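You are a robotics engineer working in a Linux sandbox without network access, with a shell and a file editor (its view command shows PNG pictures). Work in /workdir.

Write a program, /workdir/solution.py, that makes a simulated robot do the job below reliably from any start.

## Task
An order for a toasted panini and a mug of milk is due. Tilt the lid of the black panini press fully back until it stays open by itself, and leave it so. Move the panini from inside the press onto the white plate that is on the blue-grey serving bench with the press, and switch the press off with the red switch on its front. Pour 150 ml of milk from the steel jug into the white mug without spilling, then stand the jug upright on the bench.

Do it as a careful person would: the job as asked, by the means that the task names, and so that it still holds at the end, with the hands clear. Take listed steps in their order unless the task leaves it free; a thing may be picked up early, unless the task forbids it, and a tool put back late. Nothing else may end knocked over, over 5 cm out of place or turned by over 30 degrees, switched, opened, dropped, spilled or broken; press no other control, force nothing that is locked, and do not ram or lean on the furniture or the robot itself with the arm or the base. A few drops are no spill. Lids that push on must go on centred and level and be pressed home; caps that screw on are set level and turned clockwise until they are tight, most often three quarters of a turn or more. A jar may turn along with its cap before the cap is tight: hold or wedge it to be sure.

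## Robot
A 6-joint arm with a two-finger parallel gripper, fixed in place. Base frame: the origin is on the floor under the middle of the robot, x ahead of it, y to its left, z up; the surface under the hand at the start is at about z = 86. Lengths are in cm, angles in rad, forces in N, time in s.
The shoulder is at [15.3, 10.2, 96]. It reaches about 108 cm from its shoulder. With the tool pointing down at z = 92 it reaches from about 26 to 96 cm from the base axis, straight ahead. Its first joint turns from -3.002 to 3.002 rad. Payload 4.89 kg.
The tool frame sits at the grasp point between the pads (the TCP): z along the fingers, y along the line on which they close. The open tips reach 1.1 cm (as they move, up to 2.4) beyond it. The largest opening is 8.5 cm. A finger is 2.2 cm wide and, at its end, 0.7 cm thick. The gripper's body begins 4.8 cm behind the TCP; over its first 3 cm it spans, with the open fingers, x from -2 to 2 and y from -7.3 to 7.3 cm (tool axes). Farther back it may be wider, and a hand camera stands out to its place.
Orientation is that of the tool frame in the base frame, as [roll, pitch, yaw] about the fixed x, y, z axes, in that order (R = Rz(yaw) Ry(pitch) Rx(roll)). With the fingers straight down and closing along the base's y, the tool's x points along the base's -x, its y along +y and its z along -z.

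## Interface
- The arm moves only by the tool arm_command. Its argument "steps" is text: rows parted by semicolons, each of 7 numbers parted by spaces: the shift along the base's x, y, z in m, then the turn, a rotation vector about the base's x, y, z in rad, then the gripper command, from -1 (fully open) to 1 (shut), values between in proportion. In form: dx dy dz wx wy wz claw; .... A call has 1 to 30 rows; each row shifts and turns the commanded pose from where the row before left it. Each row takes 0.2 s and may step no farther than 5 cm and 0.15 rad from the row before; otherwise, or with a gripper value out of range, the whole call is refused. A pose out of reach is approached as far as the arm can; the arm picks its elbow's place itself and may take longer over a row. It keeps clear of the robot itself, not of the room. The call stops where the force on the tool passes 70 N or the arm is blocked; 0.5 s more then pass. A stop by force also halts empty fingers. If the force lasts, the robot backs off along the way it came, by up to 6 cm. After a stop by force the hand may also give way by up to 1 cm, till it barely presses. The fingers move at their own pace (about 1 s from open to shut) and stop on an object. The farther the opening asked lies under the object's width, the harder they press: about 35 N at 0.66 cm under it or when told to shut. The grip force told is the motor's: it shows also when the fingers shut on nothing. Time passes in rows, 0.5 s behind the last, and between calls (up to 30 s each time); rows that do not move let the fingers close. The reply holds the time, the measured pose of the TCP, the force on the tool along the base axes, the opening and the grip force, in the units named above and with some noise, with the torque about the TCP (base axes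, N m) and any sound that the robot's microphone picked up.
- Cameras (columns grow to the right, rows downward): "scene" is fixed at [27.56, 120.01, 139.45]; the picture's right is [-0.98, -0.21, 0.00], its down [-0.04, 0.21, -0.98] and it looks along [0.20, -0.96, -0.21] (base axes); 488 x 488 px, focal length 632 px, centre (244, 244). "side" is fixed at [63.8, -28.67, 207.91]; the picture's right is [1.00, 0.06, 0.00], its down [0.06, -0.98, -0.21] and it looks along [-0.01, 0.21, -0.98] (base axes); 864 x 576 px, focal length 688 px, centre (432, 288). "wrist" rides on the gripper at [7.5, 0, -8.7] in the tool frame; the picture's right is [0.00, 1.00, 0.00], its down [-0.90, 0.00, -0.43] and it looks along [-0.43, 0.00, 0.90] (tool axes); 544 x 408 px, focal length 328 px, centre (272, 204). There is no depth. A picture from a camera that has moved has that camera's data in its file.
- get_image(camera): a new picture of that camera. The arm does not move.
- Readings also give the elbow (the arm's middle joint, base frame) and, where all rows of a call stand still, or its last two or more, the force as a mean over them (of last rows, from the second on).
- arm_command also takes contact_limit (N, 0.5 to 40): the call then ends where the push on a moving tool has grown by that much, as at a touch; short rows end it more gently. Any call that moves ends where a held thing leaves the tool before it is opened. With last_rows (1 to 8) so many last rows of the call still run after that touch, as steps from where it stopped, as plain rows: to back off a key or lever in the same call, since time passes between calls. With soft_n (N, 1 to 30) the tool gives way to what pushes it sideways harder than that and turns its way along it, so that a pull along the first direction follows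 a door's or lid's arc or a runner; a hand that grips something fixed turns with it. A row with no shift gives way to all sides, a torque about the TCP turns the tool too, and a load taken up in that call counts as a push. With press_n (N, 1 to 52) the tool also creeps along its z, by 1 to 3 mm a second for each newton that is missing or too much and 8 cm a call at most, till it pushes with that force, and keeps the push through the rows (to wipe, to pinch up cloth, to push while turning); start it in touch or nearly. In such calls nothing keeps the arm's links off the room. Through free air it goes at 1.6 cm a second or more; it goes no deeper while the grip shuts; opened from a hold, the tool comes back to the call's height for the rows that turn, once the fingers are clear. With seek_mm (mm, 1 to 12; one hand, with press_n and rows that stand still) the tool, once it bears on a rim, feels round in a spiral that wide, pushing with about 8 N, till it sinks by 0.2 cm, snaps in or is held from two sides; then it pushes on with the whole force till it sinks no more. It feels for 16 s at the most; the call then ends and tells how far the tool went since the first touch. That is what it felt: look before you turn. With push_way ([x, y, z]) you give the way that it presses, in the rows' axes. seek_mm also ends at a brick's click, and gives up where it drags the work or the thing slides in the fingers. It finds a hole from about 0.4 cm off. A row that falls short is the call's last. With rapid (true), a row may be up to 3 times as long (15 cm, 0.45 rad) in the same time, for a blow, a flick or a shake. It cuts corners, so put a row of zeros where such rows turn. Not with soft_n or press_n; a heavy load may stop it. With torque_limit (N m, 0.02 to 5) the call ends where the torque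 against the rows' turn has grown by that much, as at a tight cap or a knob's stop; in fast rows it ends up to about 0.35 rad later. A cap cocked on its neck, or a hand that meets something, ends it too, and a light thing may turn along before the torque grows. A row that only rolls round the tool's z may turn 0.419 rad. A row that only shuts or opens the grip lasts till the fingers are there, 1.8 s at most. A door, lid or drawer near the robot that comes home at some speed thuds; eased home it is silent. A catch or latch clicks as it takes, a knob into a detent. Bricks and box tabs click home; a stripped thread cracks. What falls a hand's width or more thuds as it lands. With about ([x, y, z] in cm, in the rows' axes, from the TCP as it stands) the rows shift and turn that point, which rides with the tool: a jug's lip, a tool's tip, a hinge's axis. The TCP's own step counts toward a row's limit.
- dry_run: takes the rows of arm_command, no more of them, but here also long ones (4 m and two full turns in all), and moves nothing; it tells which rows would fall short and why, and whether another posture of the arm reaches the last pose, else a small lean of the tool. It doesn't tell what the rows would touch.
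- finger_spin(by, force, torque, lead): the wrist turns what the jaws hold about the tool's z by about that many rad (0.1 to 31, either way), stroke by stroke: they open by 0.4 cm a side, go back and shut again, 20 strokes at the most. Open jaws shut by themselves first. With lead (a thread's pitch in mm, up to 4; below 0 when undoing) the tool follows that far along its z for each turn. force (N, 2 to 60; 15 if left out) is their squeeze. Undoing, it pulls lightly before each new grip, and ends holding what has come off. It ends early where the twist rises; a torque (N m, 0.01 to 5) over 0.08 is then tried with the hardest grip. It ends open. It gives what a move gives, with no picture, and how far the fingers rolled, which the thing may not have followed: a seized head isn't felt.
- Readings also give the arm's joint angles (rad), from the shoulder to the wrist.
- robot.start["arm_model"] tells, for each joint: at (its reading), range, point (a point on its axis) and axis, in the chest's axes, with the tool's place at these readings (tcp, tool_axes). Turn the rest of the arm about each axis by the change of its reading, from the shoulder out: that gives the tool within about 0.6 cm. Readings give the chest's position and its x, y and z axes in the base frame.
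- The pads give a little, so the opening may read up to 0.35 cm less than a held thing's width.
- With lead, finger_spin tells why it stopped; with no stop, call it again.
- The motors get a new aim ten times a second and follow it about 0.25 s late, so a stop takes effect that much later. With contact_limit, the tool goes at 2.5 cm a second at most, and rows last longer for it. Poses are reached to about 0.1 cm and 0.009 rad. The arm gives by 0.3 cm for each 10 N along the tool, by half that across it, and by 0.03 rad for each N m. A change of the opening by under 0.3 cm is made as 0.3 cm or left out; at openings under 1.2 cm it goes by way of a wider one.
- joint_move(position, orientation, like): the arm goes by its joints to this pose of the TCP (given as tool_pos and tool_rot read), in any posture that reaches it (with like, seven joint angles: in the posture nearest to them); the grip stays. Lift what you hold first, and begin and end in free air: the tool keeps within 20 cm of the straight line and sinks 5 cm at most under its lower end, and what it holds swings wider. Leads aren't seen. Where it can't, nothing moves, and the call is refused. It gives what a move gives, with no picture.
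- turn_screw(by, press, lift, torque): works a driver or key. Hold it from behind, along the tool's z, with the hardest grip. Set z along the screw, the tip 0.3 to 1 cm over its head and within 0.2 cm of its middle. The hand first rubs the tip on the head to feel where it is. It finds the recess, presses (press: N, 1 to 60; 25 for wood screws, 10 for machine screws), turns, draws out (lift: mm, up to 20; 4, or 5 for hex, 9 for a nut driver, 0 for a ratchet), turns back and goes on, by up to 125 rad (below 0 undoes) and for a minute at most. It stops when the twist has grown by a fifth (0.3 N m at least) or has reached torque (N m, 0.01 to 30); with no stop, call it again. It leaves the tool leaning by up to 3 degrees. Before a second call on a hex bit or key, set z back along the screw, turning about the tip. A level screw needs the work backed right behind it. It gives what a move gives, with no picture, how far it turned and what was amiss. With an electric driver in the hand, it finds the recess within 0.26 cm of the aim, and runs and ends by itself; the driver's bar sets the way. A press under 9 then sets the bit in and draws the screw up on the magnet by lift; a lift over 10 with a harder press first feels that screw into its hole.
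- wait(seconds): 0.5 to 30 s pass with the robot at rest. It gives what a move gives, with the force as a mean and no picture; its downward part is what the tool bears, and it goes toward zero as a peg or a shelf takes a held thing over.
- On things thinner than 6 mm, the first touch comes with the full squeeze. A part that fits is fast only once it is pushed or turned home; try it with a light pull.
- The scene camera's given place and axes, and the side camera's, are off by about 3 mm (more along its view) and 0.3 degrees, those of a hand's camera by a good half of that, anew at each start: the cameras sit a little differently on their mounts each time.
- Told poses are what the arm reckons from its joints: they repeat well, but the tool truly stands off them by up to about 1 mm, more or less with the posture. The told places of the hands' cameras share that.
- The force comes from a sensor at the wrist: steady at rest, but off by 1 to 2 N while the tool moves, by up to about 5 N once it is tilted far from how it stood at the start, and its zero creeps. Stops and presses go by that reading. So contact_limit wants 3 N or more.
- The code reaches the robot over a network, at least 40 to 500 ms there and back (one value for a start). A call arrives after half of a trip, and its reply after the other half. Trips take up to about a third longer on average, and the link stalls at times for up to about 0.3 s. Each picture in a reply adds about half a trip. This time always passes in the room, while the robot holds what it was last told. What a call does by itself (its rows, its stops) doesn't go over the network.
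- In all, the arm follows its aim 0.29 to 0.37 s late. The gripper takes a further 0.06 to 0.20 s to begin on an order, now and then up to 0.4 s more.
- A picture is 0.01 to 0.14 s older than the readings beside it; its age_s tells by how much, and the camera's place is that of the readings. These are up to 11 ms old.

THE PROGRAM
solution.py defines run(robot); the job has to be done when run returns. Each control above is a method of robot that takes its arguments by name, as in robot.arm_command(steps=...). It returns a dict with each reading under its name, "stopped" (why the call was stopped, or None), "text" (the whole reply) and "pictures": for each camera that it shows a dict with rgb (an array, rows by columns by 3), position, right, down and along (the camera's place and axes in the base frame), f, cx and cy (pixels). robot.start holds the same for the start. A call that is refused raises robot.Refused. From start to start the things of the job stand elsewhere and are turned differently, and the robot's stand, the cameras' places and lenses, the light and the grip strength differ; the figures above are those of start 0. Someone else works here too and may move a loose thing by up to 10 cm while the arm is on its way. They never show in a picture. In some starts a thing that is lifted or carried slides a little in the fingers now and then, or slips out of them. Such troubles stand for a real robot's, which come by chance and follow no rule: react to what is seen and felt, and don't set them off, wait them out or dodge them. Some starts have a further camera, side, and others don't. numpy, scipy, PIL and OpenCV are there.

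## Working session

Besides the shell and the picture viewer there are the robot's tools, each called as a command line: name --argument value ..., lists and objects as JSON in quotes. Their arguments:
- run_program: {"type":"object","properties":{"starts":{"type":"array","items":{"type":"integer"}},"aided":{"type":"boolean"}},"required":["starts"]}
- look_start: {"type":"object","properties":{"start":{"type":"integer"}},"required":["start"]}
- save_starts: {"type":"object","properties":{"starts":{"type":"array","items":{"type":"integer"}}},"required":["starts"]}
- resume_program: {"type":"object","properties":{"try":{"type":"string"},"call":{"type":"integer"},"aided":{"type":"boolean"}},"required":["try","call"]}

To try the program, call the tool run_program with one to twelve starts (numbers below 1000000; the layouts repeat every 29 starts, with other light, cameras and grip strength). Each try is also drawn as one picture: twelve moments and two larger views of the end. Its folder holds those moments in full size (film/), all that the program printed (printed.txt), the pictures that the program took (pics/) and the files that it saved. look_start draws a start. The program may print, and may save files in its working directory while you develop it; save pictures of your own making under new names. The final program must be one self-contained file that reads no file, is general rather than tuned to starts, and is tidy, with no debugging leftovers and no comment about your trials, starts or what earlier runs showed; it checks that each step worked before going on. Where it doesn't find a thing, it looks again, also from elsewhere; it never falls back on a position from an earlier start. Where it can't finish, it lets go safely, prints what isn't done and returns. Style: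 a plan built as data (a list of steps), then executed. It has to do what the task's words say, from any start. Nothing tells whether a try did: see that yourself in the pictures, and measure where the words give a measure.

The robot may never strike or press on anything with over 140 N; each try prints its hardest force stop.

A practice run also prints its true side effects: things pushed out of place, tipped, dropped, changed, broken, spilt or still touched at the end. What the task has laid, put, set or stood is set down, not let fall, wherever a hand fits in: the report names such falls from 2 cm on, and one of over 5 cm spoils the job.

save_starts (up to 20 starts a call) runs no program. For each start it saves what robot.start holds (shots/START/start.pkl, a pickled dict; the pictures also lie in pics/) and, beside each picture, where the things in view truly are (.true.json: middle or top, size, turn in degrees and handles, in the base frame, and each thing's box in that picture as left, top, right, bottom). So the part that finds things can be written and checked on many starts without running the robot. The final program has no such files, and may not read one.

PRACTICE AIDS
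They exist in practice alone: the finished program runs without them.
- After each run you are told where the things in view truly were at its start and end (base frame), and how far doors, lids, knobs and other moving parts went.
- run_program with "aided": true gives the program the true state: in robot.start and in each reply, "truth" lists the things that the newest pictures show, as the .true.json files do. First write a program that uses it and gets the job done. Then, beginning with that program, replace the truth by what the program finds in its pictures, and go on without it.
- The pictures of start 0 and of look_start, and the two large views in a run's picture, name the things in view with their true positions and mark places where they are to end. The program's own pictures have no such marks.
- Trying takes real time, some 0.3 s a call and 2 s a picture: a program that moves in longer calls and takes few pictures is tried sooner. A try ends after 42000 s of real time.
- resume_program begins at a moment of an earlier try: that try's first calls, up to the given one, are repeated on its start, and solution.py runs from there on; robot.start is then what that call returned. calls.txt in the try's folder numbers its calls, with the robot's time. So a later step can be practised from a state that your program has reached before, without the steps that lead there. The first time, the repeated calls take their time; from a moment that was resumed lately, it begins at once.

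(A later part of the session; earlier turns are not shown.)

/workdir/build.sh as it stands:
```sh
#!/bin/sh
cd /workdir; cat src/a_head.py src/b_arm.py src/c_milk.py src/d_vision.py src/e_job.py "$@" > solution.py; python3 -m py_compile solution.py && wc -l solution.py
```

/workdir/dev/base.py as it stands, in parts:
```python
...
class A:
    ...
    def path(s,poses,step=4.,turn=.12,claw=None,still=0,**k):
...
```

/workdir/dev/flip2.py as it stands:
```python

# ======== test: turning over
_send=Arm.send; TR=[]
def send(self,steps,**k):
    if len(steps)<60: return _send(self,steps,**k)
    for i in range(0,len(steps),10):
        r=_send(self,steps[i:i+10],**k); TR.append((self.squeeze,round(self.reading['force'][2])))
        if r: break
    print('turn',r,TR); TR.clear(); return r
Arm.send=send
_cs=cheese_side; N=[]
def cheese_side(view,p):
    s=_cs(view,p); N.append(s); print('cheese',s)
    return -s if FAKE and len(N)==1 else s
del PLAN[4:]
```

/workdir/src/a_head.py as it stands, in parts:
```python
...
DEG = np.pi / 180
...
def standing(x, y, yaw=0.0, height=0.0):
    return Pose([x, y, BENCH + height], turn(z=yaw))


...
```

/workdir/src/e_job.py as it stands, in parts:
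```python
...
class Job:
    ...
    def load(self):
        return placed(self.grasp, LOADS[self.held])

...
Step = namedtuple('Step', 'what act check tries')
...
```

run_program --starts '[139,142,153,162,149]' --aided true

```text
start 139: the program ran to its end; ended at 175 s after 94 calls; force stops 0; side effects: cheese panini tipped; picture: runs/043_start139/film.png
truly, at the start (base frame, cm): panini press lid middle [90.4, -7.0, 97.9], turned to 11.5 degrees (shut 0.0, open 100.0); cheese panini middle [88.0, -7.0, 93.6], turned 0.0 degrees; side plate middle [38.1, -28.3, 87.0], turned -129.0 degrees; panini press switch middle [77.9, -18.0, 88.7], turned to 7.0 degrees (shut -7.0, open 7.0); steel milk jug middle [37.8, 26.2, 91.5], turned -161.0 degrees; mug middle [36.3, -1.6, 90.7], turned -119.0 degrees
truly, at the end (base frame, cm): panini press lid middle [107.8, -7.0, 106.1], turned to 100.0 degrees (shut 0.0, open 100.0); cheese panini middle [38.2, -28.1, 89.7], turned 152.0 degrees; side plate middle [38.1, -28.3, 87.0], turned -129.0 degrees; panini press switch middle [77.9, -18.0, 88.7], turned to 7.0 degrees (shut -7.0, open 7.0); steel milk jug middle [37.8, 26.2, 91.5], turned -161.0 degrees; mug middle [36.3, -1.6, 90.7], turned -119.0 degrees; loyalty card middle [61.5, -30.5, 86.0], turned -87.0 degrees; tongs middle [64.0, -8.6, 87.5], turned -90.0 degrees; ink pad middle [75.0, -30.5, 86.8], turned -90.0 degrees; pancake middle [65.5, -55.5, 87.0]
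truly, parts that move: panini press lid turns from 0 (shut) to 100 (open) degrees: 11.5 at the start, 11.5 to 100 on the way, 100 at the end; panini press switch turns from -7 (shut) to 7 (open) degrees: 7 at the start, 7 to 7 on the way, 7 at the end; spray bottle trigger turns from 0 (shut) to 20 (open) degrees: -0 at the start, -0 to -0 on the way, -0 at the end
done: align the camera
done: find the things on the bench
done: tilt the lid fully back
cheese 1.0
cheese 1.0
turn None [(5.8, -2), (5.0, -1), (3.6, -2), (4.2, -2), (3.8, -2), (4.2, -1), (5.4, -1), (4.1, -2), (4.3, -1)]
cheese -1.0
done: move the panini onto the plate
The mug holds about 0 ml.

start 142: the program ran to its end; ended at 150 s after 90 calls; force stops 0; side effects: cheese panini tipped; picture: runs/043_start142/film.png
truly, at the start (base frame, cm): panini press lid middle [85.4, -7.0, 97.9], turned to 11.5 degrees (shut 0.0, open 100.0); cheese panini middle [83.0, -7.0, 93.6], turned 0.0 degrees; side plate middle [40.7, -33.1, 87.0], turned 106.0 degrees; panini press switch middle [72.9, -18.0, 88.7], turned to 7.0 degrees (shut -7.0, open 7.0); steel milk jug middle [47.0, 28.9, 91.5], turned -83.0 degrees; mug middle [39.8, -13.5, 90.7], turned 162.0 degrees; serving bench top [65.0, -58.3, 86.0], turned -90.0 degrees
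truly, at the end (base frame, cm): panini press lid middle [102.8, -7.0, 106.1], turned to 100.0 degrees (shut 0.0, open 100.0); cheese panini middle [40.6, -33.3, 89.7], turned 152.0 degrees; side plate middle [40.7, -33.1, 87.0], turned 106.0 degrees; panini press switch middle [72.9, -18.0, 88.7], turned to 7.0 degrees (shut -7.0, open 7.0); steel milk jug middle [47.0, 28.9, 91.5], turned -83.0 degrees; mug middle [39.8, -13.5, 90.7], turned 162.0 degrees; serving bench top [65.0, -58.3, 86.0], turned -90.0 degrees; loyalty card middle [56.5, -30.5, 86.0], turned -87.0 degrees; ink pad middle [70.0, -30.5, 86.8], turned -90.0 degrees; pancake middle [60.5, -55.5, 87.0]; tongs middle [59.0, -8.6, 87.5], turned -90.0 degrees; ham panini middle [71.5, -44.3, 88.1]; raspberry doughnut middle [71.5, -53.9, 87.9]; walnut brownie middle [60.0, -67.7, 87.9]
truly, parts that move: panini press lid turns from 0 (shut) to 100 (open) degrees: 11.5 at the start, 11.5 to 100 on the way, 100 at the end; panini press switch turns from -7 (shut) to 7 (open) degrees: 7 at the start, 7 to 7 on the way, 7 at the end; spray bottle trigger turns from 0 (shut) to 20 (open) degrees: -0 at the start, -0 to -0 on the way, -0 at the end
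done: align the camera
done: find the things on the bench
done: tilt the lid fully back
cheese 1.0
cheese 1.0
turn None [(7.1, 0), (7.1, 0), (6.6, -3), (6.9, -3), (6.4, -2), (6.7, 2), (9.7, -1), (9.9, 0), (9.3, 0)]
cheese -1.0
done: move the panini onto the plate
The mug holds about 0 ml.

start 153: the program ran to its end; ended at 162 s after 99 calls; force stops 0; side effects: cheese panini tipped; picture: runs/043_start153/film.png
truly, at the start (base frame, cm): panini press lid middle [85.4, -12.0, 97.9], turned to 11.5 degrees (shut 0.0, open 100.0); cheese panini middle [83.0, -12.0, 93.6], turned 0.0 degrees; side plate middle [31.1, -36.8, 87.0], turned -84.0 degrees; panini press switch middle [72.9, -23.0, 88.7], turned to 7.0 degrees (shut -7.0, open 7.0); steel milk jug middle [40.7, 4.0, 91.5], turned 59.0 degrees; mug middle [30.4, -16.9, 90.7], turned -79.0 degrees; serving bench top [65.0, -63.3, 86.0], turned -90.0 degrees
truly, at the end (base frame, cm): panini press lid middle [102.8, -12.0, 106.1], turned to 100.0 degrees (shut 0.0, open 100.0); cheese panini middle [30.5, -36.4, 89.7], turned -118.0 degrees; side plate middle [31.1, -36.8, 87.0], turned -84.0 degrees; panini press switch middle [72.9, -23.0, 88.7], turned to 7.0 degrees (shut -7.0, open 7.0); steel milk jug middle [40.7, 4.0, 91.5], turned 59.0 degrees; mug middle [30.4, -16.9, 90.7], turned -79.0 degrees; serving bench top [65.0, -63.3, 86.0], turned -90.0 degrees; loyalty card middle [56.5, -35.5, 86.0], turned -87.0 degrees; tongs middle [59.0, -13.6, 87.5], turned -90.0 degrees; ink pad middle [70.0, -35.5, 86.8], turned -90.0 degrees; pancake middle [60.5, -60.5, 87.0]
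truly, parts that move: panini press lid turns from 0 (shut) to 100 (open) degrees: 11.5 at the start, 11.5 to 100 on the way, 100 at the end; panini press switch turns from -7 (shut) to 7 (open) degrees: 7 at the start, 7 to 7 on the way, 7 at the end; spray bottle trigger turns from 0 (shut) to 20 (open) degrees: -0 at the start, -0 to -0 on the way, -0 at the end
done: align the camera
done: find the things on the bench
done: tilt the lid fully back
cheese 1.0
cheese 1.0
turn None [(7.1, -2), (6.8, -2), (5.6, -2), (5.8, -2), (6.5, -3), (5.7, -2), (4.8, -1), (4.4, 0), (4.3, 0)]
cheese -1.0
done: move the panini onto the plate
The mug holds about 0 ml.

start 162: the program ran to its end; ended at 175 s after 87 calls; force stops 0; side effects: cheese panini tipped; picture: runs/043_start162/film.png
truly, at the start (base frame, cm): panini press lid middle [90.4, -2.0, 97.9], turned to 11.5 degrees (shut 0.0, open 100.0); cheese panini middle [88.0, -2.0, 93.6], turned 0.0 degrees; side plate middle [41.6, -29.7, 87.0], turned 6.0 degrees; panini press switch middle [77.9, -13.0, 88.7], turned to 7.0 degrees (shut -7.0, open 7.0); steel milk jug middle [34.7, 10.5, 91.5], turned -85.0 degrees; mug middle [51.5, -10.3, 90.7], turned -10.0 degrees; serving bench top [70.0, -53.3, 86.0], turned -90.0 degrees
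truly, at the end (base frame, cm): panini press lid middle [107.8, -2.0, 106.1], turned to 100.0 degrees (shut 0.0, open 100.0); cheese panini middle [41.3, -29.5, 89.7], turned -164.0 degrees; side plate middle [41.6, -29.6, 87.0], turned 6.0 degrees; panini press switch middle [77.9, -13.0, 88.7], turned to 7.0 degrees (shut -7.0, open 7.0); steel milk jug middle [34.7, 10.5, 91.5], turned -85.0 degrees; mug middle [51.5, -10.3, 90.7], turned -10.0 degrees; serving bench top [70.0, -53.3, 86.0], turned -90.0 degrees; loyalty card middle [61.5, -25.5, 86.0], turned -87.0 degrees; pancake middle [65.5, -50.5, 87.0]; ink pad middle [75.0, -25.5, 86.8], turned -90.0 degrees; tongs middle [64.0, -3.6, 87.5], turned -90.0 degrees; ham panini middle [76.5, -39.3, 88.1]; raspberry doughnut middle [76.5, -48.9, 87.9]
truly, parts that move: panini press lid turns from 0 (shut) to 100 (open) degrees: 11.5 at the start, 11.5 to 100 on the way, 100 at the end; panini press switch turns from -7 (shut) to 7 (open) degrees: 7 at the start, 7 to 7 on the way, 7 at the end; spray bottle trigger turns from 0 (shut) to 20 (open) degrees: -0 at the start, -0 to -0 on the way, -0 at the end
done: align the camera
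done: find the things on the bench
done: tilt the lid fully back
cheese 1.0
cheese 1.0
turn None [(5.7, -1), (5.2, 0), (5.5, -2), (5.8, -3), (5.6, -2), (5.3, -2), (7.1, 0), (6.5, 1), (6.0, 1)]
cheese -1.0
done: move the panini onto the plate
The mug holds about 0 ml.

start 149: the program ran to its end; ended at 140 s after 78 calls; force stops 0; side effects: cheese panini tipped; picture: runs/043_start149/film.png
truly, at the start (base frame, cm): panini press lid middle [95.4, -12.0, 97.9], turned to 11.5 degrees (shut 0.0, open 100.0); cheese panini middle [93.0, -12.0, 93.6], turned 0.0 degrees; side plate middle [40.6, -35.0, 87.0], turned 91.0 degrees; panini press switch middle [82.9, -23.0, 88.7], turned to 7.0 degrees (shut -7.0, open 7.0); steel milk jug middle [54.3, 13.8, 91.5], turned -113.0 degrees; mug middle [58.4, -32.5, 90.7], turned -80.0 degrees; serving bench top [75.0, -63.3, 86.0], turned -90.0 degrees
truly, at the end (base frame, cm): panini press lid middle [112.8, -12.0, 106.1], turned to 100.0 degrees (shut 0.0, open 100.0); cheese panini middle [40.3, -34.6, 89.7], turned -179.0 degrees; side plate middle [40.6, -34.9, 87.0], turned 91.0 degrees; panini press switch middle [82.9, -23.0, 88.7], turned to 7.0 degrees (shut -7.0, open 7.0); steel milk jug middle [54.3, 13.8, 91.5], turned -113.0 degrees; mug middle [58.4, -32.5, 90.7], turned -80.0 degrees; serving bench top [75.0, -63.3, 86.0], turned -90.0 degrees; loyalty card middle [66.5, -35.5, 86.0], turned -87.0 degrees; tongs middle [69.0, -13.6, 87.5], turned -90.0 degrees; ink pad middle [80.0, -35.5, 86.8], turned -90.0 degrees; pancake middle [70.5, -60.5, 87.0]
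truly, parts that move: panini press lid turns from 0 (shut) to 100 (open) degrees: 11.5 at the start, 11.5 to 100 on the way, 100 at the end; panini press switch turns from -7 (shut) to 7 (open) degrees: 7 at the start, 7 to 7 on the way, 7 at the end; spray bottle trigger turns from 0 (shut) to 20 (open) degrees: -0 at the start, -0 to -0 on the way, -0 at the end
done: align the camera
done: find the things on the bench
done: tilt the lid fully back
cheese 1.0
cheese 1.0
turn None [(7.6, -3), (7.8, -2), (7.4, -2), (7.5, -2), (7.0, -2), (7.4, -2), (8.3, -2), (8.1, -2), (8.4, -2)]
cheese -1.0
done: move the panini onto the plate
The mug holds about 0 ml.
```

```bash
cd /workdir && cat > dev/fake.py <<'EOF'
FAKE=False
def setup(job):
    job.lid_up=True; job.cheese=1; job.things.update(press=standing(98.3,-7),plate=standing(37.3,-27.2),mug=standing(46.9,0.3,-143*DEG),jug=standing(42.9,31.2,169*DEG),panini=standing(68,-15,85*DEG))
PLAN=[Step('setup',setup,None,1),PLAN[3]]
EOF
./build.sh dev/flip2.py dev/fake.py
```

```text
1508 solution.py
```

resume_program --try "034_start157" --call 62

```text
start 157: the program ran to its end; ended at 225 s after 80 calls; force stops 0; side effects: none; picture: runs/044_start157/film.png
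truly, at the start (base frame, cm): panini press lid middle [85.4, -7.0, 97.9], turned to 11.5 degrees (shut 0.0, open 100.0); cheese panini middle [83.0, -7.0, 93.6], turned 0.0 degrees; side plate middle [37.3, -27.2, 87.0], turned 178.0 degrees; panini press switch middle [72.9, -18.0, 88.7], turned to 7.0 degrees (shut -7.0, open 7.0); steel milk jug middle [41.0, 31.6, 91.5], turned -11.0 degrees; mug middle [45.9, -0.5, 90.7], turned -143.0 degrees; serving bench top [65.0, -58.3, 86.0], turned -90.0 degrees
truly, at the end (base frame, cm): panini press lid middle [102.8, -7.0, 106.1], turned to 100.0 degrees (shut 0.0, open 100.0); cheese panini middle [37.2, -27.4, 89.7], turned -13.0 degrees; side plate middle [37.3, -27.2, 87.0], turned 178.0 degrees; panini press switch middle [72.9, -18.0, 88.7], turned to 7.0 degrees (shut -7.0, open 7.0); steel milk jug middle [41.0, 31.6, 91.5], turned -11.0 degrees; mug middle [45.9, -0.5, 90.7], turned -143.0 degrees; serving bench top [65.0, -58.3, 86.0], turned -90.0 degrees; loyalty card middle [56.5, -30.5, 86.0], turned -87.0 degrees; tongs middle [58.3, -8.6, 87.5], turned -93.0 degrees; ink pad middle [69.8, -30.6, 86.8], turned -90.0 degrees; pancake middle [60.5, -55.5, 87.0]; ham panini middle [71.5, -44.3, 88.1]
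truly, parts that move: panini press lid turns from 0 (shut) to 100 (open) degrees: 11.5 at the start, 11.5 to 100 on the way, 100 at the end; panini press switch turns from -7 (shut) to 7 (open) degrees: 7 at the start, 7 to 7 on the way, 7 at the end
done: setup
cheese -1.0
turn None [(5.1, -2), (6.0, 0), (5.3, -2), (4.4, 0), (4.8, 0), (5.2, 2), (6.3, -1), (6.3, -1), (5.6, 0)]
cheese 1.0
done: move the panini onto the plate
The mug holds about 0 ml.
```

```bash
cd /workdir && ./build.sh && awk 'length>120{print FNR": "length}' solution.py; grep -n -E "FAKE|pickle|truth|====|setup|del PLAN" solution.py; tail -4 solution.py; diff final_v1.py solution.py | grep -c '^[<>]'; md5sum solution.py; cp solution.py final_v2.py
```

```text
1489 solution.py
            print('NOT DONE: ' + '; '.join(later.what for later in PLAN[index:]))
            return
        print('done: ' + step.what)
    print('The mug holds about %.0f ml.' % job.in_mug)
88
1cda04dcf14aa8d9aa22419008714934  solution.py
```

run_program --starts '[163,164,165,166,167,168,169,170,171,172,173,174]'

```text
start 163: the program ran to its end; ended at 278 s after 135 calls; force stops 0; side effects: none; picture: runs/045_start163/film.png
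truly, at the start (base frame, cm): panini press lid middle [90.4, -7.0, 97.9], turned to 11.5 degrees (shut 0.0, open 100.0); cheese panini middle [88.0, -7.0, 93.6], turned 0.0 degrees; side plate middle [39.2, -32.5, 87.0], turned -170.0 degrees; panini press switch middle [77.9, -18.0, 88.7], turned to 7.0 degrees (shut -7.0, open 7.0); steel milk jug middle [45.9, 7.0, 91.5], turned -161.0 degrees; mug middle [41.6, -9.6, 90.7], turned 44.0 degrees; serving bench top [70.0, -58.3, 86.0], turned -90.0 degrees
truly, at the end (base frame, cm): panini press lid middle [107.8, -7.0, 106.1], turned to 100.0 degrees (shut 0.0, open 100.0); cheese panini middle [39.1, -32.3, 89.7], turned -45.0 degrees; side plate middle [39.2, -32.5, 87.0], turned -170.0 degrees; panini press switch middle [77.9, -18.1, 88.8], turned to -7.0 degrees (shut -7.0, open 7.0); steel milk jug middle [46.0, 7.1, 91.5], turned -161.0 degrees; mug middle [41.6, -9.6, 90.7], turned 44.0 degrees; serving bench top [70.0, -58.3, 86.0], turned -90.0 degrees; tongs middle [64.0, -8.6, 87.5], turned -90.0 degrees
truly, parts that move: panini press lid turns from 0 (shut) to 100 (open) degrees: 11.5 at the start, 11.5 to 100 on the way, 100 at the end; panini press switch turns from -7 (shut) to 7 (open) degrees: 7 at the start, -7 to 7 on the way, -7 at the end; spray bottle trigger turns from 0 (shut) to 20 (open) degrees: -0 at the start, -0 to -0 on the way, -0 at the end
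done: align the camera
done: find the things on the bench
done: tilt the lid fully back
done: move the panini onto the plate
done: switch the press off
done: pour the milk into the mug
done: stand the jug on the bench
done: take the hand clear
The mug holds about 150 ml.

start 164: the program ran to its end; ended at 270 s after 123 calls; force stops 0; side effects: none; picture: runs/045_start164/film.png
truly, at the start (base frame, cm): panini press lid middle [90.4, -7.0, 97.9], turned to 11.5 degrees (shut 0.0, open 100.0); cheese panini middle [88.0, -7.0, 93.6], turned 0.0 degrees; side plate middle [45.0, -29.4, 87.0], turned 79.0 degrees; panini press switch middle [77.9, -18.0, 88.7], turned to 7.0 degrees (shut -7.0, open 7.0); steel milk jug middle [32.4, -3.6, 91.5], turned -72.0 degrees; mug middle [53.5, -1.8, 90.7], turned 4.0 degrees; serving bench top [70.0, -58.3, 86.0], turned -90.0 degrees
truly, at the end (base frame, cm): panini press lid middle [107.9, -7.0, 106.1], turned to 100.0 degrees (shut 0.0, open 100.0); cheese panini middle [45.0, -29.4, 89.7], turned 1.0 degrees; side plate middle [45.0, -29.4, 87.0], turned 79.0 degrees; panini press switch middle [78.0, -18.1, 88.8], turned to -7.0 degrees (shut -7.0, open 7.0); steel milk jug middle [32.6, -3.5, 91.5], turned -72.0 degrees; mug middle [53.5, -1.8, 90.7], turned 4.0 degrees; tongs middle [64.0, -8.6, 87.5], turned -90.0 degrees
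truly, parts that move: panini press lid turns from 0 (shut) to 100 (open) degrees: 11.5 at the start, 11.5 to 100 on the way, 100 at the end; panini press switch turns from -7 (shut) to 7 (open) degrees: 7 at the start, -7 to 7 on the way, -7 at the end; spray bottle trigger turns from 0 (shut) to 20 (open) degrees: -0 at the start, -0 to -0 on the way, -0 at the end
done: align the camera
done: find the things on the bench
done: tilt the lid fully back
done: move the panini onto the plate
done: switch the press off
done: pour the milk into the mug
done: stand the jug on the bench
done: take the hand clear
The mug holds about 155 ml.

start 165: the program ran to its end; ended at 248 s after 128 calls; force stops 0; side effects: none; picture: runs/045_start165/film.png
truly, at the start (base frame, cm): panini press lid middle [85.4, -12.0, 97.9], turned to 11.5 degrees (shut 0.0, open 100.0); cheese panini middle [83.0, -12.0, 93.6], turned 0.0 degrees; side plate middle [42.1, -38.5, 87.0], turned 81.0 degrees; panini press switch middle [72.9, -23.0, 88.7], turned to 7.0 degrees (shut -7.0, open 7.0); steel milk jug middle [36.2, 10.3, 91.5], turned 87.0 degrees; mug middle [44.9, -16.9, 90.7], turned 12.0 degrees
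truly, at the end (base frame, cm): panini press lid middle [102.8, -12.0, 106.1], turned to 100.0 degrees (shut 0.0, open 100.0); cheese panini middle [42.1, -38.3, 89.7], turned 1.0 degrees; side plate middle [42.1, -38.5, 87.0], turned 81.0 degrees; steel milk jug middle [36.2, 10.2, 91.5], turned 87.0 degrees; mug middle [44.9, -16.9, 90.7], turned 12.0 degrees; tongs middle [59.0, -13.6, 87.5], turned -90.0 degrees; paper napkin middle [62.1, 20.8, 86.4], its own corners [[54.5, 29.2, 86.4], [53.7, 13.2, 86.4], [69.7, 12.4, 86.4], [70.5, 28.4, 86.4]], 100% lying open; paper napkin middle [62.7, 20.8, 86.2], its own corners [[55.0, 29.1, 86.2], [54.4, 13.1, 86.2], [70.4, 12.5, 86.2], [71.0, 28.5, 86.2]], 100% lying open; paper napkin middle [62.4, 21.2, 86.3], its own corners [[54.3, 29.0, 86.3], [54.5, 13.1, 86.3], [70.5, 13.3, 86.3], [70.3, 29.3, 86.3]], 100% lying open; paper napkin middle [63.0, 21.2, 86.2], its own corners [[54.7, 28.9, 86.2], [55.3, 12.9, 86.2], [71.3, 13.5, 86.2], [70.7, 29.5, 86.2]], 100% lying open; napkin tray middle [63.0, 21.0, 87.1], turned -90.0 degrees
truly, parts that move: panini press lid turns from 0 (shut) to 100 (open) degrees: 11.5 at the start, 11.5 to 100 on the way, 100 at the end; panini press switch turns from -7 (shut) to 7 (open) degrees: 7 at the start, -7 to 7 on the way, -7 at the end; spray bottle trigger turns from 0 (shut) to 20 (open) degrees: -0 at the start, -0 to -0 on the way, -0 at the end
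done: align the camera
done: find the things on the bench
done: tilt the lid fully back
done: move the panini onto the plate
done: switch the press off
done: pour the milk into the mug
done: stand the jug on the bench
done: take the hand clear
The mug holds about 149 ml.

start 166: the program ran to its end; ended at 241 s after 128 calls; force stops 0; side effects: none; picture: runs/045_start166/film.png
truly, at the start (base frame, cm): panini press lid middle [95.4, -7.0, 97.9], turned to 11.5 degrees (shut 0.0, open 100.0); cheese panini middle [93.0, -7.0, 93.6], turned 0.0 degrees; side plate middle [47.2, -22.8, 87.0], turned 156.0 degrees; steel milk jug middle [38.2, 28.9, 91.5], turned 52.0 degrees; mug middle [37.7, 8.6, 90.7], turned 42.0 degrees; serving bench top [75.0, -58.3, 86.0], turned -90.0 degrees
truly, at the end (base frame, cm): panini press lid middle [112.9, -7.0, 106.1], turned to 100.0 degrees (shut 0.0, open 100.0); cheese panini middle [47.1, -22.6, 89.7], turned 1.0 degrees; side plate middle [47.2, -22.8, 87.0], turned 156.0 degrees; steel milk jug middle [38.2, 28.9, 91.5], turned 52.0 degrees; mug middle [37.7, 8.6, 90.7], turned 42.0 degrees; serving bench top [75.0, -58.3, 86.0], turned -90.0 degrees; tongs middle [69.0, -8.6, 87.5], turned -90.0 degrees
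truly, parts that move: panini press lid turns from 0 (shut) to 100 (open) degrees: 11.5 at the start, 11.5 to 100 on the way, 100 at the end; spray bottle trigger turns from 0 (shut) to 20 (open) degrees: -0 at the start, -0 to -0 on the way, -0 at the end; panini press switch turns from -7 (shut) to 7 (open) degrees: 7 at the start, -7 to 7 on the way, -7 at the end
done: align the camera
done: find the things on the bench
done: tilt the lid fully back
done: move the panini onto the plate
done: switch the press off
done: pour the milk into the mug
done: stand the jug on the bench
done: take the hand clear
The mug holds about 153 ml.

start 167: the program ran to its end; ended at 244 s after 128 calls; force stops 0; side effects: none; picture: runs/045_start167/film.png
truly, at the start (base frame, cm): panini press lid middle [95.4, -7.0, 97.9], turned to 11.5 degrees (shut 0.0, open 100.0); cheese panini middle [93.0, -7.0, 93.6], turned 0.0 degrees; side plate middle [43.6, -32.1, 87.0], turned 4.0 degrees; steel milk jug middle [51.5, 29.7, 91.5], turned -3.0 degrees; mug middle [47.8, -4.5, 90.7], turned -28.0 degrees; serving bench top [75.0, -58.3, 86.0], turned -90.0 degrees
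truly, at the end (base frame, cm): panini press lid middle [112.9, -7.0, 106.1], turned to 100.0 degrees (shut 0.0, open 100.0); cheese panini middle [43.6, -31.9, 89.7], turned 15.0 degrees; side plate middle [43.6, -32.1, 87.0], turned 4.0 degrees; steel milk jug middle [51.4, 29.7, 91.5], turned -3.0 degrees; mug middle [47.8, -4.5, 90.7], turned -28.0 degrees; serving bench top [75.0, -58.3, 86.0], turned -90.0 degrees; tongs middle [69.0, -8.6, 87.5], turned -90.0 degrees
truly, parts that move: panini press lid turns from 0 (shut) to 100 (open) degrees: 11.5 at the start, 11.5 to 100 on the way, 100 at the end; spray bottle trigger turns from 0 (shut) to 20 (open) degrees: -0 at the start, -0 to -0 on the way, -0 at the end; panini press switch turns from -7 (shut) to 7 (open) degrees: 7 at the start, -7 to 7 on the way, -7 at the end
done: align the camera
done: find the things on the bench
done: tilt the lid fully back
done: move the panini onto the plate
done: switch the press off
done: pour the milk into the mug
done: stand the jug on the bench
done: take the hand clear
The mug holds about 149 ml.

start 168: the program ran to its end; ended at 299 s after 135 calls; force stops 0; side effects: none; picture: runs/045_start168/film.png
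truly, at the start (base frame, cm): panini press lid middle [90.4, -7.0, 97.9], turned to 11.5 degrees (shut 0.0, open 100.0); cheese panini middle [88.0, -7.0, 93.6], turned 0.0 degrees; side plate middle [38.1, -28.3, 87.0], turned -129.0 degrees; panini press switch middle [77.9, -18.0, 88.7], turned to 7.0 degrees (shut -7.0, open 7.0); steel milk jug middle [37.8, 26.2, 91.5], turned -161.0 degrees; mug middle [36.3, -1.6, 90.7], turned -119.0 degrees; serving bench top [70.0, -58.3, 86.0], turned -90.0 degrees
truly, at the end (base frame, cm): panini press lid middle [107.9, -7.0, 106.1], turned to 100.0 degrees (shut 0.0, open 100.0); cheese panini middle [38.1, -28.1, 89.7], turned -29.0 degrees; side plate middle [38.1, -28.3, 87.0], turned -129.0 degrees; panini press switch middle [78.0, -18.1, 88.8], turned to -7.0 degrees (shut -7.0, open 7.0); steel milk jug middle [38.0, 26.2, 91.5], turned -162.0 degrees; mug middle [36.3, -1.6, 90.7], turned -119.0 degrees; serving bench top [70.0, -58.3, 86.0], turned -90.0 degrees; tongs middle [64.0, -8.6, 87.5], turned -90.0 degrees
truly, parts that move: panini press lid turns from 0 (shut) to 100 (open) degrees: 11.5 at the start, 11.5 to 100 on the way, 100 at the end; panini press switch turns from -7 (shut) to 7 (open) degrees: 7 at the start, -7 to 7 on the way, -7 at the end
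done: align the camera
done: find the things on the bench
done: tilt the lid fully back
done: move the panini onto the plate
done: switch the press off
done: pour the milk into the mug
done: stand the jug on the bench
done: take the hand clear
The mug holds about 149 ml.

start 169: the program ran to its end; ended at 879 s after 476 calls; force stops 0; side effects: frothing jug tipped; spilled 202 ml or g; frothing jug was dropped, not set down; something was spilt; picture: runs/045_start169/film.png
truly, at the start (base frame, cm): panini press lid middle [90.4, -2.0, 97.9], turned to 11.5 degrees (shut 0.0, open 100.0); cheese panini middle [88.0, -2.0, 93.6], turned 0.0 degrees; side plate middle [42.2, -18.7, 87.0], turned -50.0 degrees; panini press switch middle [77.9, -13.0, 88.7], turned to 7.0 degrees (shut -7.0, open 7.0); steel milk jug middle [32.0, 23.2, 91.5], turned 73.0 degrees; mug middle [53.2, 5.1, 90.7], turned 108.0 degrees; serving bench top [70.0, -53.3, 86.0], turned -90.0 degrees
truly, at the end (base frame, cm): panini press lid middle [107.8, -2.0, 106.1], turned to 100.0 degrees (shut 0.0, open 100.0); cheese panini middle [42.1, -18.9, 89.7], turned 16.0 degrees; side plate middle [42.2, -18.7, 87.0], turned -50.0 degrees; panini press switch middle [77.9, -13.0, 88.8], turned to -7.0 degrees (shut -7.0, open 7.0); steel milk jug middle [-7.8, -74.3, 3.2], turned -127.0 degrees; mug middle [53.2, 5.1, 90.7], turned 108.0 degrees; serving bench top [70.0, -53.3, 86.0], turned -90.0 degrees; tongs middle [64.0, -3.6, 87.5], turned -90.0 degrees; loyalty card middle [61.5, -25.5, 86.0], turned -87.0 degrees
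truly, parts that move: panini press lid turns from 0 (shut) to 100 (open) degrees: 11.5 at the start, 11.5 to 100 on the way, 100 at the end; panini press switch turns from -7 (shut) to 7 (open) degrees: 7 at the start, -7 to 7 on the way, -7 at the end
done: align the camera
done: find the things on the bench
done: tilt the lid fully back
done: move the panini onto the plate
done: switch the press off
pour the milk into the mug: the jug has slid in the fingers
pour the milk into the mug: the jug has slid in the fingers
pour the milk into the mug: the jug has slid in the fingers
pour the milk into the mug: the jug was not found
pour the milk into the mug: the jug was not found
pour the milk into the mug: the jug was not found
pour the milk into the mug: the jug was not found
pour the milk into the mug: the jug was not found
pour the milk into the mug: the jug was not found
pour the milk into the mug: the jug was not found
pour the milk into the mug: the jug was not found
pour the milk into the mug: the jug was not found
pour the milk into the mug: the jug was not found
pour the milk into the mug: the jug was not found
NOT DONE: pour the milk into the mug; stand the jug on the bench; take the hand clear

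start 170: the program ran to its end; ended at 317 s after 154 calls; force stops 0; side effects: none; picture: runs/045_start170/film.png
truly, at the start (base frame, cm): panini press lid middle [90.4, -12.0, 97.9], turned to 11.5 degrees (shut 0.0, open 100.0); cheese panini middle [88.0, -12.0, 93.6], turned 0.0 degrees; side plate middle [44.0, -37.8, 87.0], turned -157.0 degrees; panini press switch middle [77.9, -23.0, 88.7], turned to 7.0 degrees (shut -7.0, open 7.0); steel milk jug middle [43.3, 23.5, 91.5], turned 160.0 degrees; mug middle [34.5, -15.1, 90.7], turned 110.0 degrees; serving bench top [70.0, -63.3, 86.0], turned -90.0 degrees
truly, at the end (base frame, cm): panini press lid middle [107.8, -12.0, 106.1], turned to 100.0 degrees (shut 0.0, open 100.0); cheese panini middle [44.1, -37.8, 89.7], turned -15.0 degrees; side plate middle [44.0, -37.8, 87.0], turned -157.0 degrees; panini press switch middle [77.9, -23.0, 88.8], turned to -7.0 degrees (shut -7.0, open 7.0); steel milk jug middle [43.9, 23.7, 91.5], turned 161.0 degrees; mug middle [34.5, -15.1, 90.7], turned 110.0 degrees; serving bench top [70.0, -63.3, 86.0], turned -90.0 degrees; tongs middle [64.0, -13.6, 87.5], turned -90.0 degrees; paper napkin middle [67.1, 20.8, 86.4], its own corners [[59.5, 29.2, 86.4], [58.7, 13.2, 86.4], [74.7, 12.4, 86.4], [75.5, 28.4, 86.4]], 100% lying open; paper napkin middle [67.7, 20.8, 86.2], its own corners [[60.0, 29.1, 86.2], [59.4, 13.1, 86.2], [75.4, 12.5, 86.2], [76.0, 28.5, 86.2]], 100% lying open; paper napkin middle [67.4, 21.2, 86.3], its own corners [[59.3, 29.0, 86.3], [59.5, 13.0, 86.3], [75.5, 13.3, 86.3], [75.3, 29.3, 86.3]], 100% lying open; paper napkin middle [68.0, 21.2, 86.2], its own corners [[59.7, 28.9, 86.2], [60.3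, 12.9, 86.2], [76.3, 13.5, 86.2], [75.7, 29.5, 86.2]], 100% lying open; napkin tray middle [68.0, 21.0, 87.1], turned -90.0 degrees
truly, parts that move: panini press lid turns from 0 (shut) to 100 (open) degrees: 11.5 at the start, 11.5 to 100 on the way, 100 at the end; panini press switch turns from -7 (shut) to 7 (open) degrees: 7 at the start, -7 to 7 on the way, -7 at the end; spray bottle trigger turns from 0 (shut) to 20 (open) degrees: -0 at the start, -0 to -0 on the way, -0 at the end
done: align the camera
done: find the things on the bench
done: tilt the lid fully back
done: move the panini onto the plate
done: switch the press off
pour the milk into the mug: the jug has slid in the fingers
done: pour the milk into the mug
done: stand the jug on the bench
done: take the hand clear
The mug holds about 150 ml.

start 171: the program ran to its end; ended at 283 s after 134 calls; force stops 0; side effects: none; picture: runs/045_start171/film.png
truly, at the start (base frame, cm): panini press lid middle [85.4, -7.0, 97.9], turned to 11.5 degrees (shut 0.0, open 100.0); cheese panini middle [83.0, -7.0, 93.6], turned 0.0 degrees; side plate middle [40.7, -33.1, 87.0], turned 106.0 degrees; panini press switch middle [72.9, -18.0, 88.7], turned to 7.0 degrees (shut -7.0, open 7.0); steel milk jug middle [47.0, 28.9, 91.5], turned -83.0 degrees; mug middle [39.8, -13.5, 90.7], turned 162.0 degrees; serving bench top [65.0, -58.3, 86.0], turned -90.0 degrees
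truly, at the end (base frame, cm): panini press lid middle [102.8, -7.0, 106.1], turned to 100.0 degrees (shut 0.0, open 100.0); cheese panini middle [40.8, -32.8, 89.7], turned -29.0 degrees; side plate middle [40.7, -33.1, 87.0], turned 106.0 degrees; steel milk jug middle [47.1, 29.0, 91.5], turned -83.0 degrees; mug middle [39.8, -13.5, 90.7], turned 162.0 degrees; serving bench top [65.0, -58.3, 86.0], turned -90.0 degrees; tongs middle [59.0, -8.6, 87.5], turned -90.0 degrees; paper napkin middle [62.1, 25.8, 86.4], its own corners [[54.5, 34.2, 86.4], [53.7, 18.2, 86.4], [69.7, 17.4, 86.4], [70.5, 33.4, 86.4]], 100% lying open; paper napkin middle [62.7, 25.8, 86.2], its own corners [[55.0, 34.1, 86.2], [54.4, 18.1, 86.2], [70.4, 17.5, 86.2], [71.0, 33.5, 86.2]], 100% lying open; paper napkin middle [62.4, 26.2, 86.3], its own corners [[54.3, 34.0, 86.3], [54.5, 18.1, 86.3], [70.5, 18.3, 86.3], [70.3, 34.3, 86.3]], 100% lying open; paper napkin middle [63.0, 26.2, 86.2], its own corners [[54.7, 33.9, 86.2], [55.3, 17.9, 86.2], [71.3, 18.5, 86.2], [70.7, 34.5, 86.2]], 100% lying open; napkin tray middle [63.0, 26.0, 87.1], turned -90.0 degrees
truly, parts that move: panini press lid turns from 0 (shut) to 100 (open) degrees: 11.5 at the start, 11.5 to 100 on the way, 100 at the end; panini press switch turns from -7 (shut) to 7 (open) degrees: 7 at the start, -7 to 7 on the way, -7 at the end; spray bottle trigger turns from 0 (shut) to 20 (open) degrees: -0 at the start, -0 to -0 on the way, -0 at the end
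done: align the camera
done: find the things on the bench
done: tilt the lid fully back
done: move the panini onto the plate
done: switch the press off
done: pour the milk into the mug
done: stand the jug on the bench
done: take the hand clear
The mug holds about 148 ml.

start 172: the program ran to its end; ended at 335 s after 171 calls; force stops 0; side effects: none; picture: runs/045_start172/film.png
truly, at the start (base frame, cm): panini press lid middle [90.4, -12.0, 97.9], turned to 11.5 degrees (shut 0.0, open 100.0); cheese panini middle [88.0, -12.0, 93.6], turned 0.0 degrees; side plate middle [37.7, -39.0, 87.0], turned -105.0 degrees; panini press switch middle [77.9, -23.0, 88.7], turned to 7.0 degrees (shut -7.0, open 7.0); steel milk jug middle [31.8, 22.1, 91.5], turned 72.0 degrees; mug middle [52.0, -2.8, 90.7], turned -115.0 degrees; serving bench top [70.0, -63.3, 86.0], turned -90.0 degrees
truly, at the end (base frame, cm): panini press lid middle [107.8, -12.0, 106.1], turned to 100.0 degrees (shut 0.0, open 100.0); cheese panini middle [37.7, -39.0, 89.7], turned 1.0 degrees; side plate middle [37.7, -39.0, 87.0], turned -105.0 degrees; steel milk jug middle [32.0, 21.9, 91.5], turned 72.0 degrees; mug middle [52.0, -2.8, 90.7], turned -115.0 degrees; serving bench top [70.0, -63.3, 86.0], turned -90.0 degrees; tongs middle [64.0, -13.6, 87.5], turned -90.0 degrees; paper napkin middle [67.1, 20.8, 86.4], its own corners [[59.5, 29.2, 86.4], [58.7, 13.2, 86.4], [74.7, 12.4, 86.4], [75.5, 28.4, 86.4]], 100% lying open; paper napkin middle [67.7, 20.8, 86.2], its own corners [[60.0, 29.1, 86.2], [59.4, 13.1, 86.2], [75.4, 12.5, 86.2], [76.0, 28.5, 86.2]], 100% lying open; paper napkin middle [67.4, 21.2, 86.3], its own corners [[59.3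, 29.0, 86.3], [59.5, 13.0, 86.3], [75.5, 13.3, 86.3], [75.3, 29.3, 86.3]], 100% lying open; paper napkin middle [68.0, 21.2, 86.2], its own corners [[59.7, 28.9, 86.2], [60.3, 12.9, 86.2], [76.3, 13.5, 86.2], [75.7, 29.5, 86.2]], 100% lying open; napkin tray middle [68.0, 21.0, 87.1], turned -90.0 degrees
truly, parts that move: panini press lid turns from 0 (shut) to 100 (open) degrees: 11.5 at the start, 11.5 to 100 on the way, 100 at the end; panini press switch turns from -7 (shut) to 7 (open) degrees: 7 at the start, -7 to 7 on the way, -7 at the end; spray bottle trigger turns from 0 (shut) to 20 (open) degrees: -0 at the start, -0 to -0 on the way, -0 at the end
done: align the camera
done: find the things on the bench
done: tilt the lid fully back
done: move the panini onto the plate
done: switch the press off
done: pour the milk into the mug
done: stand the jug on the bench
done: take the hand clear
The mug holds about 151 ml.

start 173: the program ran to its end; ended at 112 s after 70 calls; force stops 0; side effects: none; picture: runs/045_start173/film.png
truly, at the start (base frame, cm): panini press lid middle [90.4, -7.0, 97.9], turned to 11.5 degrees (shut 0.0, open 100.0); cheese panini middle [88.0, -7.0, 93.6], turned 0.0 degrees; side plate middle [37.5, -30.8, 87.0], turned -6.0 degrees; panini press switch middle [77.9, -18.0, 88.7], turned to 7.0 degrees (shut -7.0, open 7.0); steel milk jug middle [48.0, 21.7, 91.5], turned -39.0 degrees; mug middle [42.8, 5.5, 90.7], turned -135.0 degrees; serving bench top [70.0, -58.3, 86.0], turned -90.0 degrees
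truly, at the end (base frame, cm): panini press lid middle [107.8, -7.0, 106.1], turned to 100.0 degrees (shut 0.0, open 100.0); cheese panini middle [93.6, -6.8, 93.7], turned 1.0 degrees; side plate middle [37.5, -30.8, 87.0], turned -6.0 degrees; panini press switch middle [77.9, -18.0, 88.7], turned to 7.0 degrees (shut -7.0, open 7.0); steel milk jug middle [48.0, 21.7, 91.5], turned -39.0 degrees; mug middle [42.8, 5.5, 90.7], turned -135.0 degrees; serving bench top [70.0, -58.3, 86.0], turned -90.0 degrees; tongs middle [64.0, -8.6, 87.5], turned -90.0 degrees
truly, parts that move: panini press lid turns from 0 (shut) to 100 (open) degrees: 11.5 at the start, 11.5 to 100 on the way, 100 at the end; panini press switch turns from -7 (shut) to 7 (open) degrees: 7 at the start, 7 to 7 on the way, 7 at the end; spray bottle trigger turns from 0 (shut) to 20 (open) degrees: -0 at the start, -0 to -0 on the way, -0 at the end
done: align the camera
done: find the things on the bench
done: tilt the lid fully back
move the panini onto the plate: the way down to the panini is not free
move the panini onto the plate: there is no free way to [ 38. -31. 101.]
move the panini onto the plate: there is no free way to [ 38. -31. 101.]
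move the panini onto the plate: there is no free way to [ 38. -31. 101.]
move the panini onto the plate: there is no free way to [ 38. -31. 101.]
move the panini onto the plate: there is no free way to [ 38. -31. 101.]
move the panini onto the plate: there is no free way to [ 38. -31. 101.]
move the panini onto the plate: there is no free way to [ 38. -31. 101.]
move the panini onto the plate: there is no free way to [ 38. -31. 101.]
NOT DONE: move the panini onto the plate; switch the press off; pour the milk into the mug; stand the jug on the bench; take the hand clear

start 174: the program ran to its end; ended at 296 s after 146 calls; force stops 0; side effects: none; picture: runs/045_start174/film.png
truly, at the start (base frame, cm): panini press lid middle [90.4, -2.0, 97.9], turned to 11.5 degrees (shut 0.0, open 100.0); cheese panini middle [88.0, -2.0, 93.6], turned 0.0 degrees; side plate middle [41.2, -28.4, 87.0], turned 139.0 degrees; panini press switch middle [77.9, -13.0, 88.7], turned to 7.0 degrees (shut -7.0, open 7.0); steel milk jug middle [41.7, 26.3, 91.5], turned -33.0 degrees; mug middle [33.7, -6.2, 90.7], turned 98.0 degrees; serving bench top [70.0, -53.3, 86.0], turned -90.0 degrees
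truly, at the end (base frame, cm): panini press lid middle [107.8, -2.0, 106.1], turned to 100.0 degrees (shut 0.0, open 100.0); cheese panini middle [41.2, -28.6, 89.7], turned -27.0 degrees; side plate middle [41.2, -28.4, 87.0], turned 139.0 degrees; panini press switch middle [77.9, -13.0, 88.8], turned to -7.0 degrees (shut -7.0, open 7.0); steel milk jug middle [41.7, 26.5, 91.5], turned -32.0 degrees; mug middle [33.7, -6.2, 90.7], turned 98.0 degrees; serving bench top [70.0, -53.3, 86.0], turned -90.0 degrees; tongs middle [64.0, -3.6, 87.5], turned -90.0 degrees; loyalty card middle [61.5, -25.5, 86.0], turned -87.0 degrees
truly, parts that move: panini press lid turns from 0 (shut) to 100 (open) degrees: 11.5 at the start, 11.5 to 100 on the way, 100 at the end; panini press switch turns from -7 (shut) to 7 (open) degrees: 7 at the start, -7 to 7 on the way, -7 at the end
done: align the camera
done: find the things on the bench
done: tilt the lid fully back
move the panini onto the plate: the way down to the panini is not free
done: move the panini onto the plate
done: switch the press off
done: pour the milk into the mug
done: stand the jug on the bench
done: take the hand clear
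The mug holds about 155 ml.
```

```bash
cd /workdir/runs/045_start169 && python3 - <<'EOF'
import glob,json,os
import numpy as np
from PIL import Image, ImageDraw
calls=[l.split() for l in open('calls.txt') if l[0].isdigit()]
gi=[c for c in calls if c[3]=='get_image']
fs=sorted(glob.glob('pics/*_wrist.json'))[1:]
print(len(gi),len(fs))
sel=[]
for c,f in zip(gi,fs):
    j=json.load(open(f)); t=float(c[1])
    if 140<t<400:
        print(c[0],c[1],os.path.basename(f)[:3],np.round(j['position'],1),np.round(j['along'],2)); sel.append((c,f))
print(' '.join(f'{c[0]}:{c[1]}:{c[3][:4]}' for c in calls if 170<float(c[1])<345))
EOF
```

```text
206 206
72 140.9 091 [ 34.8  29.5 110.6] [-0.18 -0.46 -0.87]
74 144.8 094 [ 23.8  24.6 110.6] [ 0.46 -0.17 -0.87]
76 148.7 096 [ 28.6  13.5 110.6] [ 0.17  0.46 -0.87]
78 152.5 099 [ 39.7  18.6 110.6] [-0.46  0.17 -0.87]
80 159.2 101 [ 53.9   3.4 116.1] [ 0.06 -0.   -1.  ]
82 163.1 104 [ 31.7  21.6 116. ] [ 0.06 -0.   -1.  ]
84 167.4 106 [ 30.6  17.6 111.8] [ 0.02  0.09 -1.  ]
88 176.1 111 [ 30.6  17.6 103.7] [ 0.02  0.09 -1.  ]
91 180.4 114 [ 30.6  17.6 104. ] [ 0.02  0.09 -1.  ]
96 203.2 121 [ 48.1   2.3 106.3] [-0.09 -0.02 -1.  ]
98 206.4 123 [ 48.1   2.3 106.3] [-0.09 -0.02 -1.  ]
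102 225.1 128 [ 32.   22.1 108.6] [-0.05 -0.3  -0.95]
109 237.5 136 [ 53.9   3.3 116. ] [ 0.06 -0.   -1.  ]
111 240.6 139 [ 31.5  21.6 116. ] [ 0.06 -0.01 -1.  ]
113 243.2 141 [ 31.   19.7 116. ] [ 0.06  0.   -1.  ]
115 247.8 143 [ 29.3  16.1 111.8] [ 0.04  0.08 -1.  ]
119 255.6 148 [ 29.2  16.3 103.7] [ 0.04  0.08 -1.  ]
122 260.1 151 [ 29.2  16.3 103.9] [ 0.05  0.08 -1.  ]
127 279.0 157 [ 48.4   1.9 105.9] [-0.1  -0.02 -0.99]
129 282.3 159 [ 48.4   1.9 105.9] [-0.1  -0.02 -0.99]
133 298.3 164 [ 30.1  18.4 107.8] [-0.05 -0.08 -1.  ]
139 309.5 171 [ 54.    3.3 116. ] [ 0.06  0.   -1.  ]
141 313.4 173 [ 31.  20. 116.] [ 0.06 -0.   -1.  ]
143 316.1 175 [ 29.4  16.8 116. ] [ 0.06 -0.   -1.  ]
145 319.8 177 [ 26.2  14.4 111.8] [ 0.07  0.05 -1.  ]
149 327.6 182 [ 26.2  14.2 103.7] [ 0.08  0.06 -1.  ]
152 332.1 185 [ 26.2  14.2 104. ] [ 0.08  0.06 -1.  ]
156 350.0 190 [ 48.3   2.1 105.9] [-0.1  -0.01 -0.99]
158 353.4 192 [ 48.3   2.1 105.9] [-0.1  -0.01 -0.99]
161 368.8 196 [ 28.8  16.6 108.8] [-0.16 -0.13 -0.98]
168 381.9 204 [ 53.9   3.5 116. ] [ 0.06 -0.   -1.  ]
170 385.8 206 [ 29.3  16.7 116. ] [ 0.07 -0.   -1.  ]
172 389.9 208 [ 38.3  16.8 116. ] [ 0.06  0.   -1.  ]
174 393.2 210 [ 29.3  25.8 116. ] [ 0.07 -0.   -1.  ]
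176 396.3 212 [ 20.3  16.8 116. ] [ 0.06  0.   -1.  ]
178 399.3 214 [ 29.3   7.8 116.1] [ 0.06 -0.   -1.  ]
85:170.3:arm_ 86:173.5:arm_ 87:175.7:arm_ 88:176.1:get_ 89:178.8:arm_ 90:180.1:wait 91:180.4:get_ 92:184.3:arm_ 93:193.0:arm_ 94:200.6:arm_ 95:202.8:arm_ 96:203.2:get_ 97:206.1:wait 98:206.4:get_ 99:214.1:arm_ 100:221.1:arm_ 101:224.7:arm_ 102:225.1:get_ 103:227.4:arm_ 104:229.3:arm_ 105:230.7:arm_ 106:232.3:arm_ 107:233.9:arm_ 108:237.2:arm_ 109:237.5:get_ 110:240.2:arm_ 111:240.6:get_ 112:242.9:arm_ 113:243.2:get_ 114:247.3:arm_ 115:247.8:get_ 116:250.0:arm_ 117:253.2:arm_ 118:255.3:arm_ 119:255.6:get_ 120:258.3:arm_ 121:259.8:wait 122:260.1:get_ 123:262.4:arm_ 124:270.2:arm_ 125:277.2:arm_ 126:278.6:arm_ 127:279.0:get_ 128:282.0:wait 129:282.3:get_ 130:289.9:arm_ 131:296.8:arm_ 132:298.0:arm_ 133:298.3:get_ 134:301.7:arm_ 135:303.3:arm_ 136:304.8:arm_ 137:306.4:arm_ 138:309.1:arm_ 139:309.5:get_ 140:313.0:arm_ 141:313.4:get_ 142:315.8:arm_ 143:316.1:get_ 144:319.4:arm_ 145:319.8:get_ 146:322.1:arm_ 147:325.0:arm_ 148:327.3:arm_ 149:327.6:get_ 150:330.4:arm_ 151:331.7:wait 152:332.1:get_ 153:334.6:arm_ 154:343.2:arm_
```

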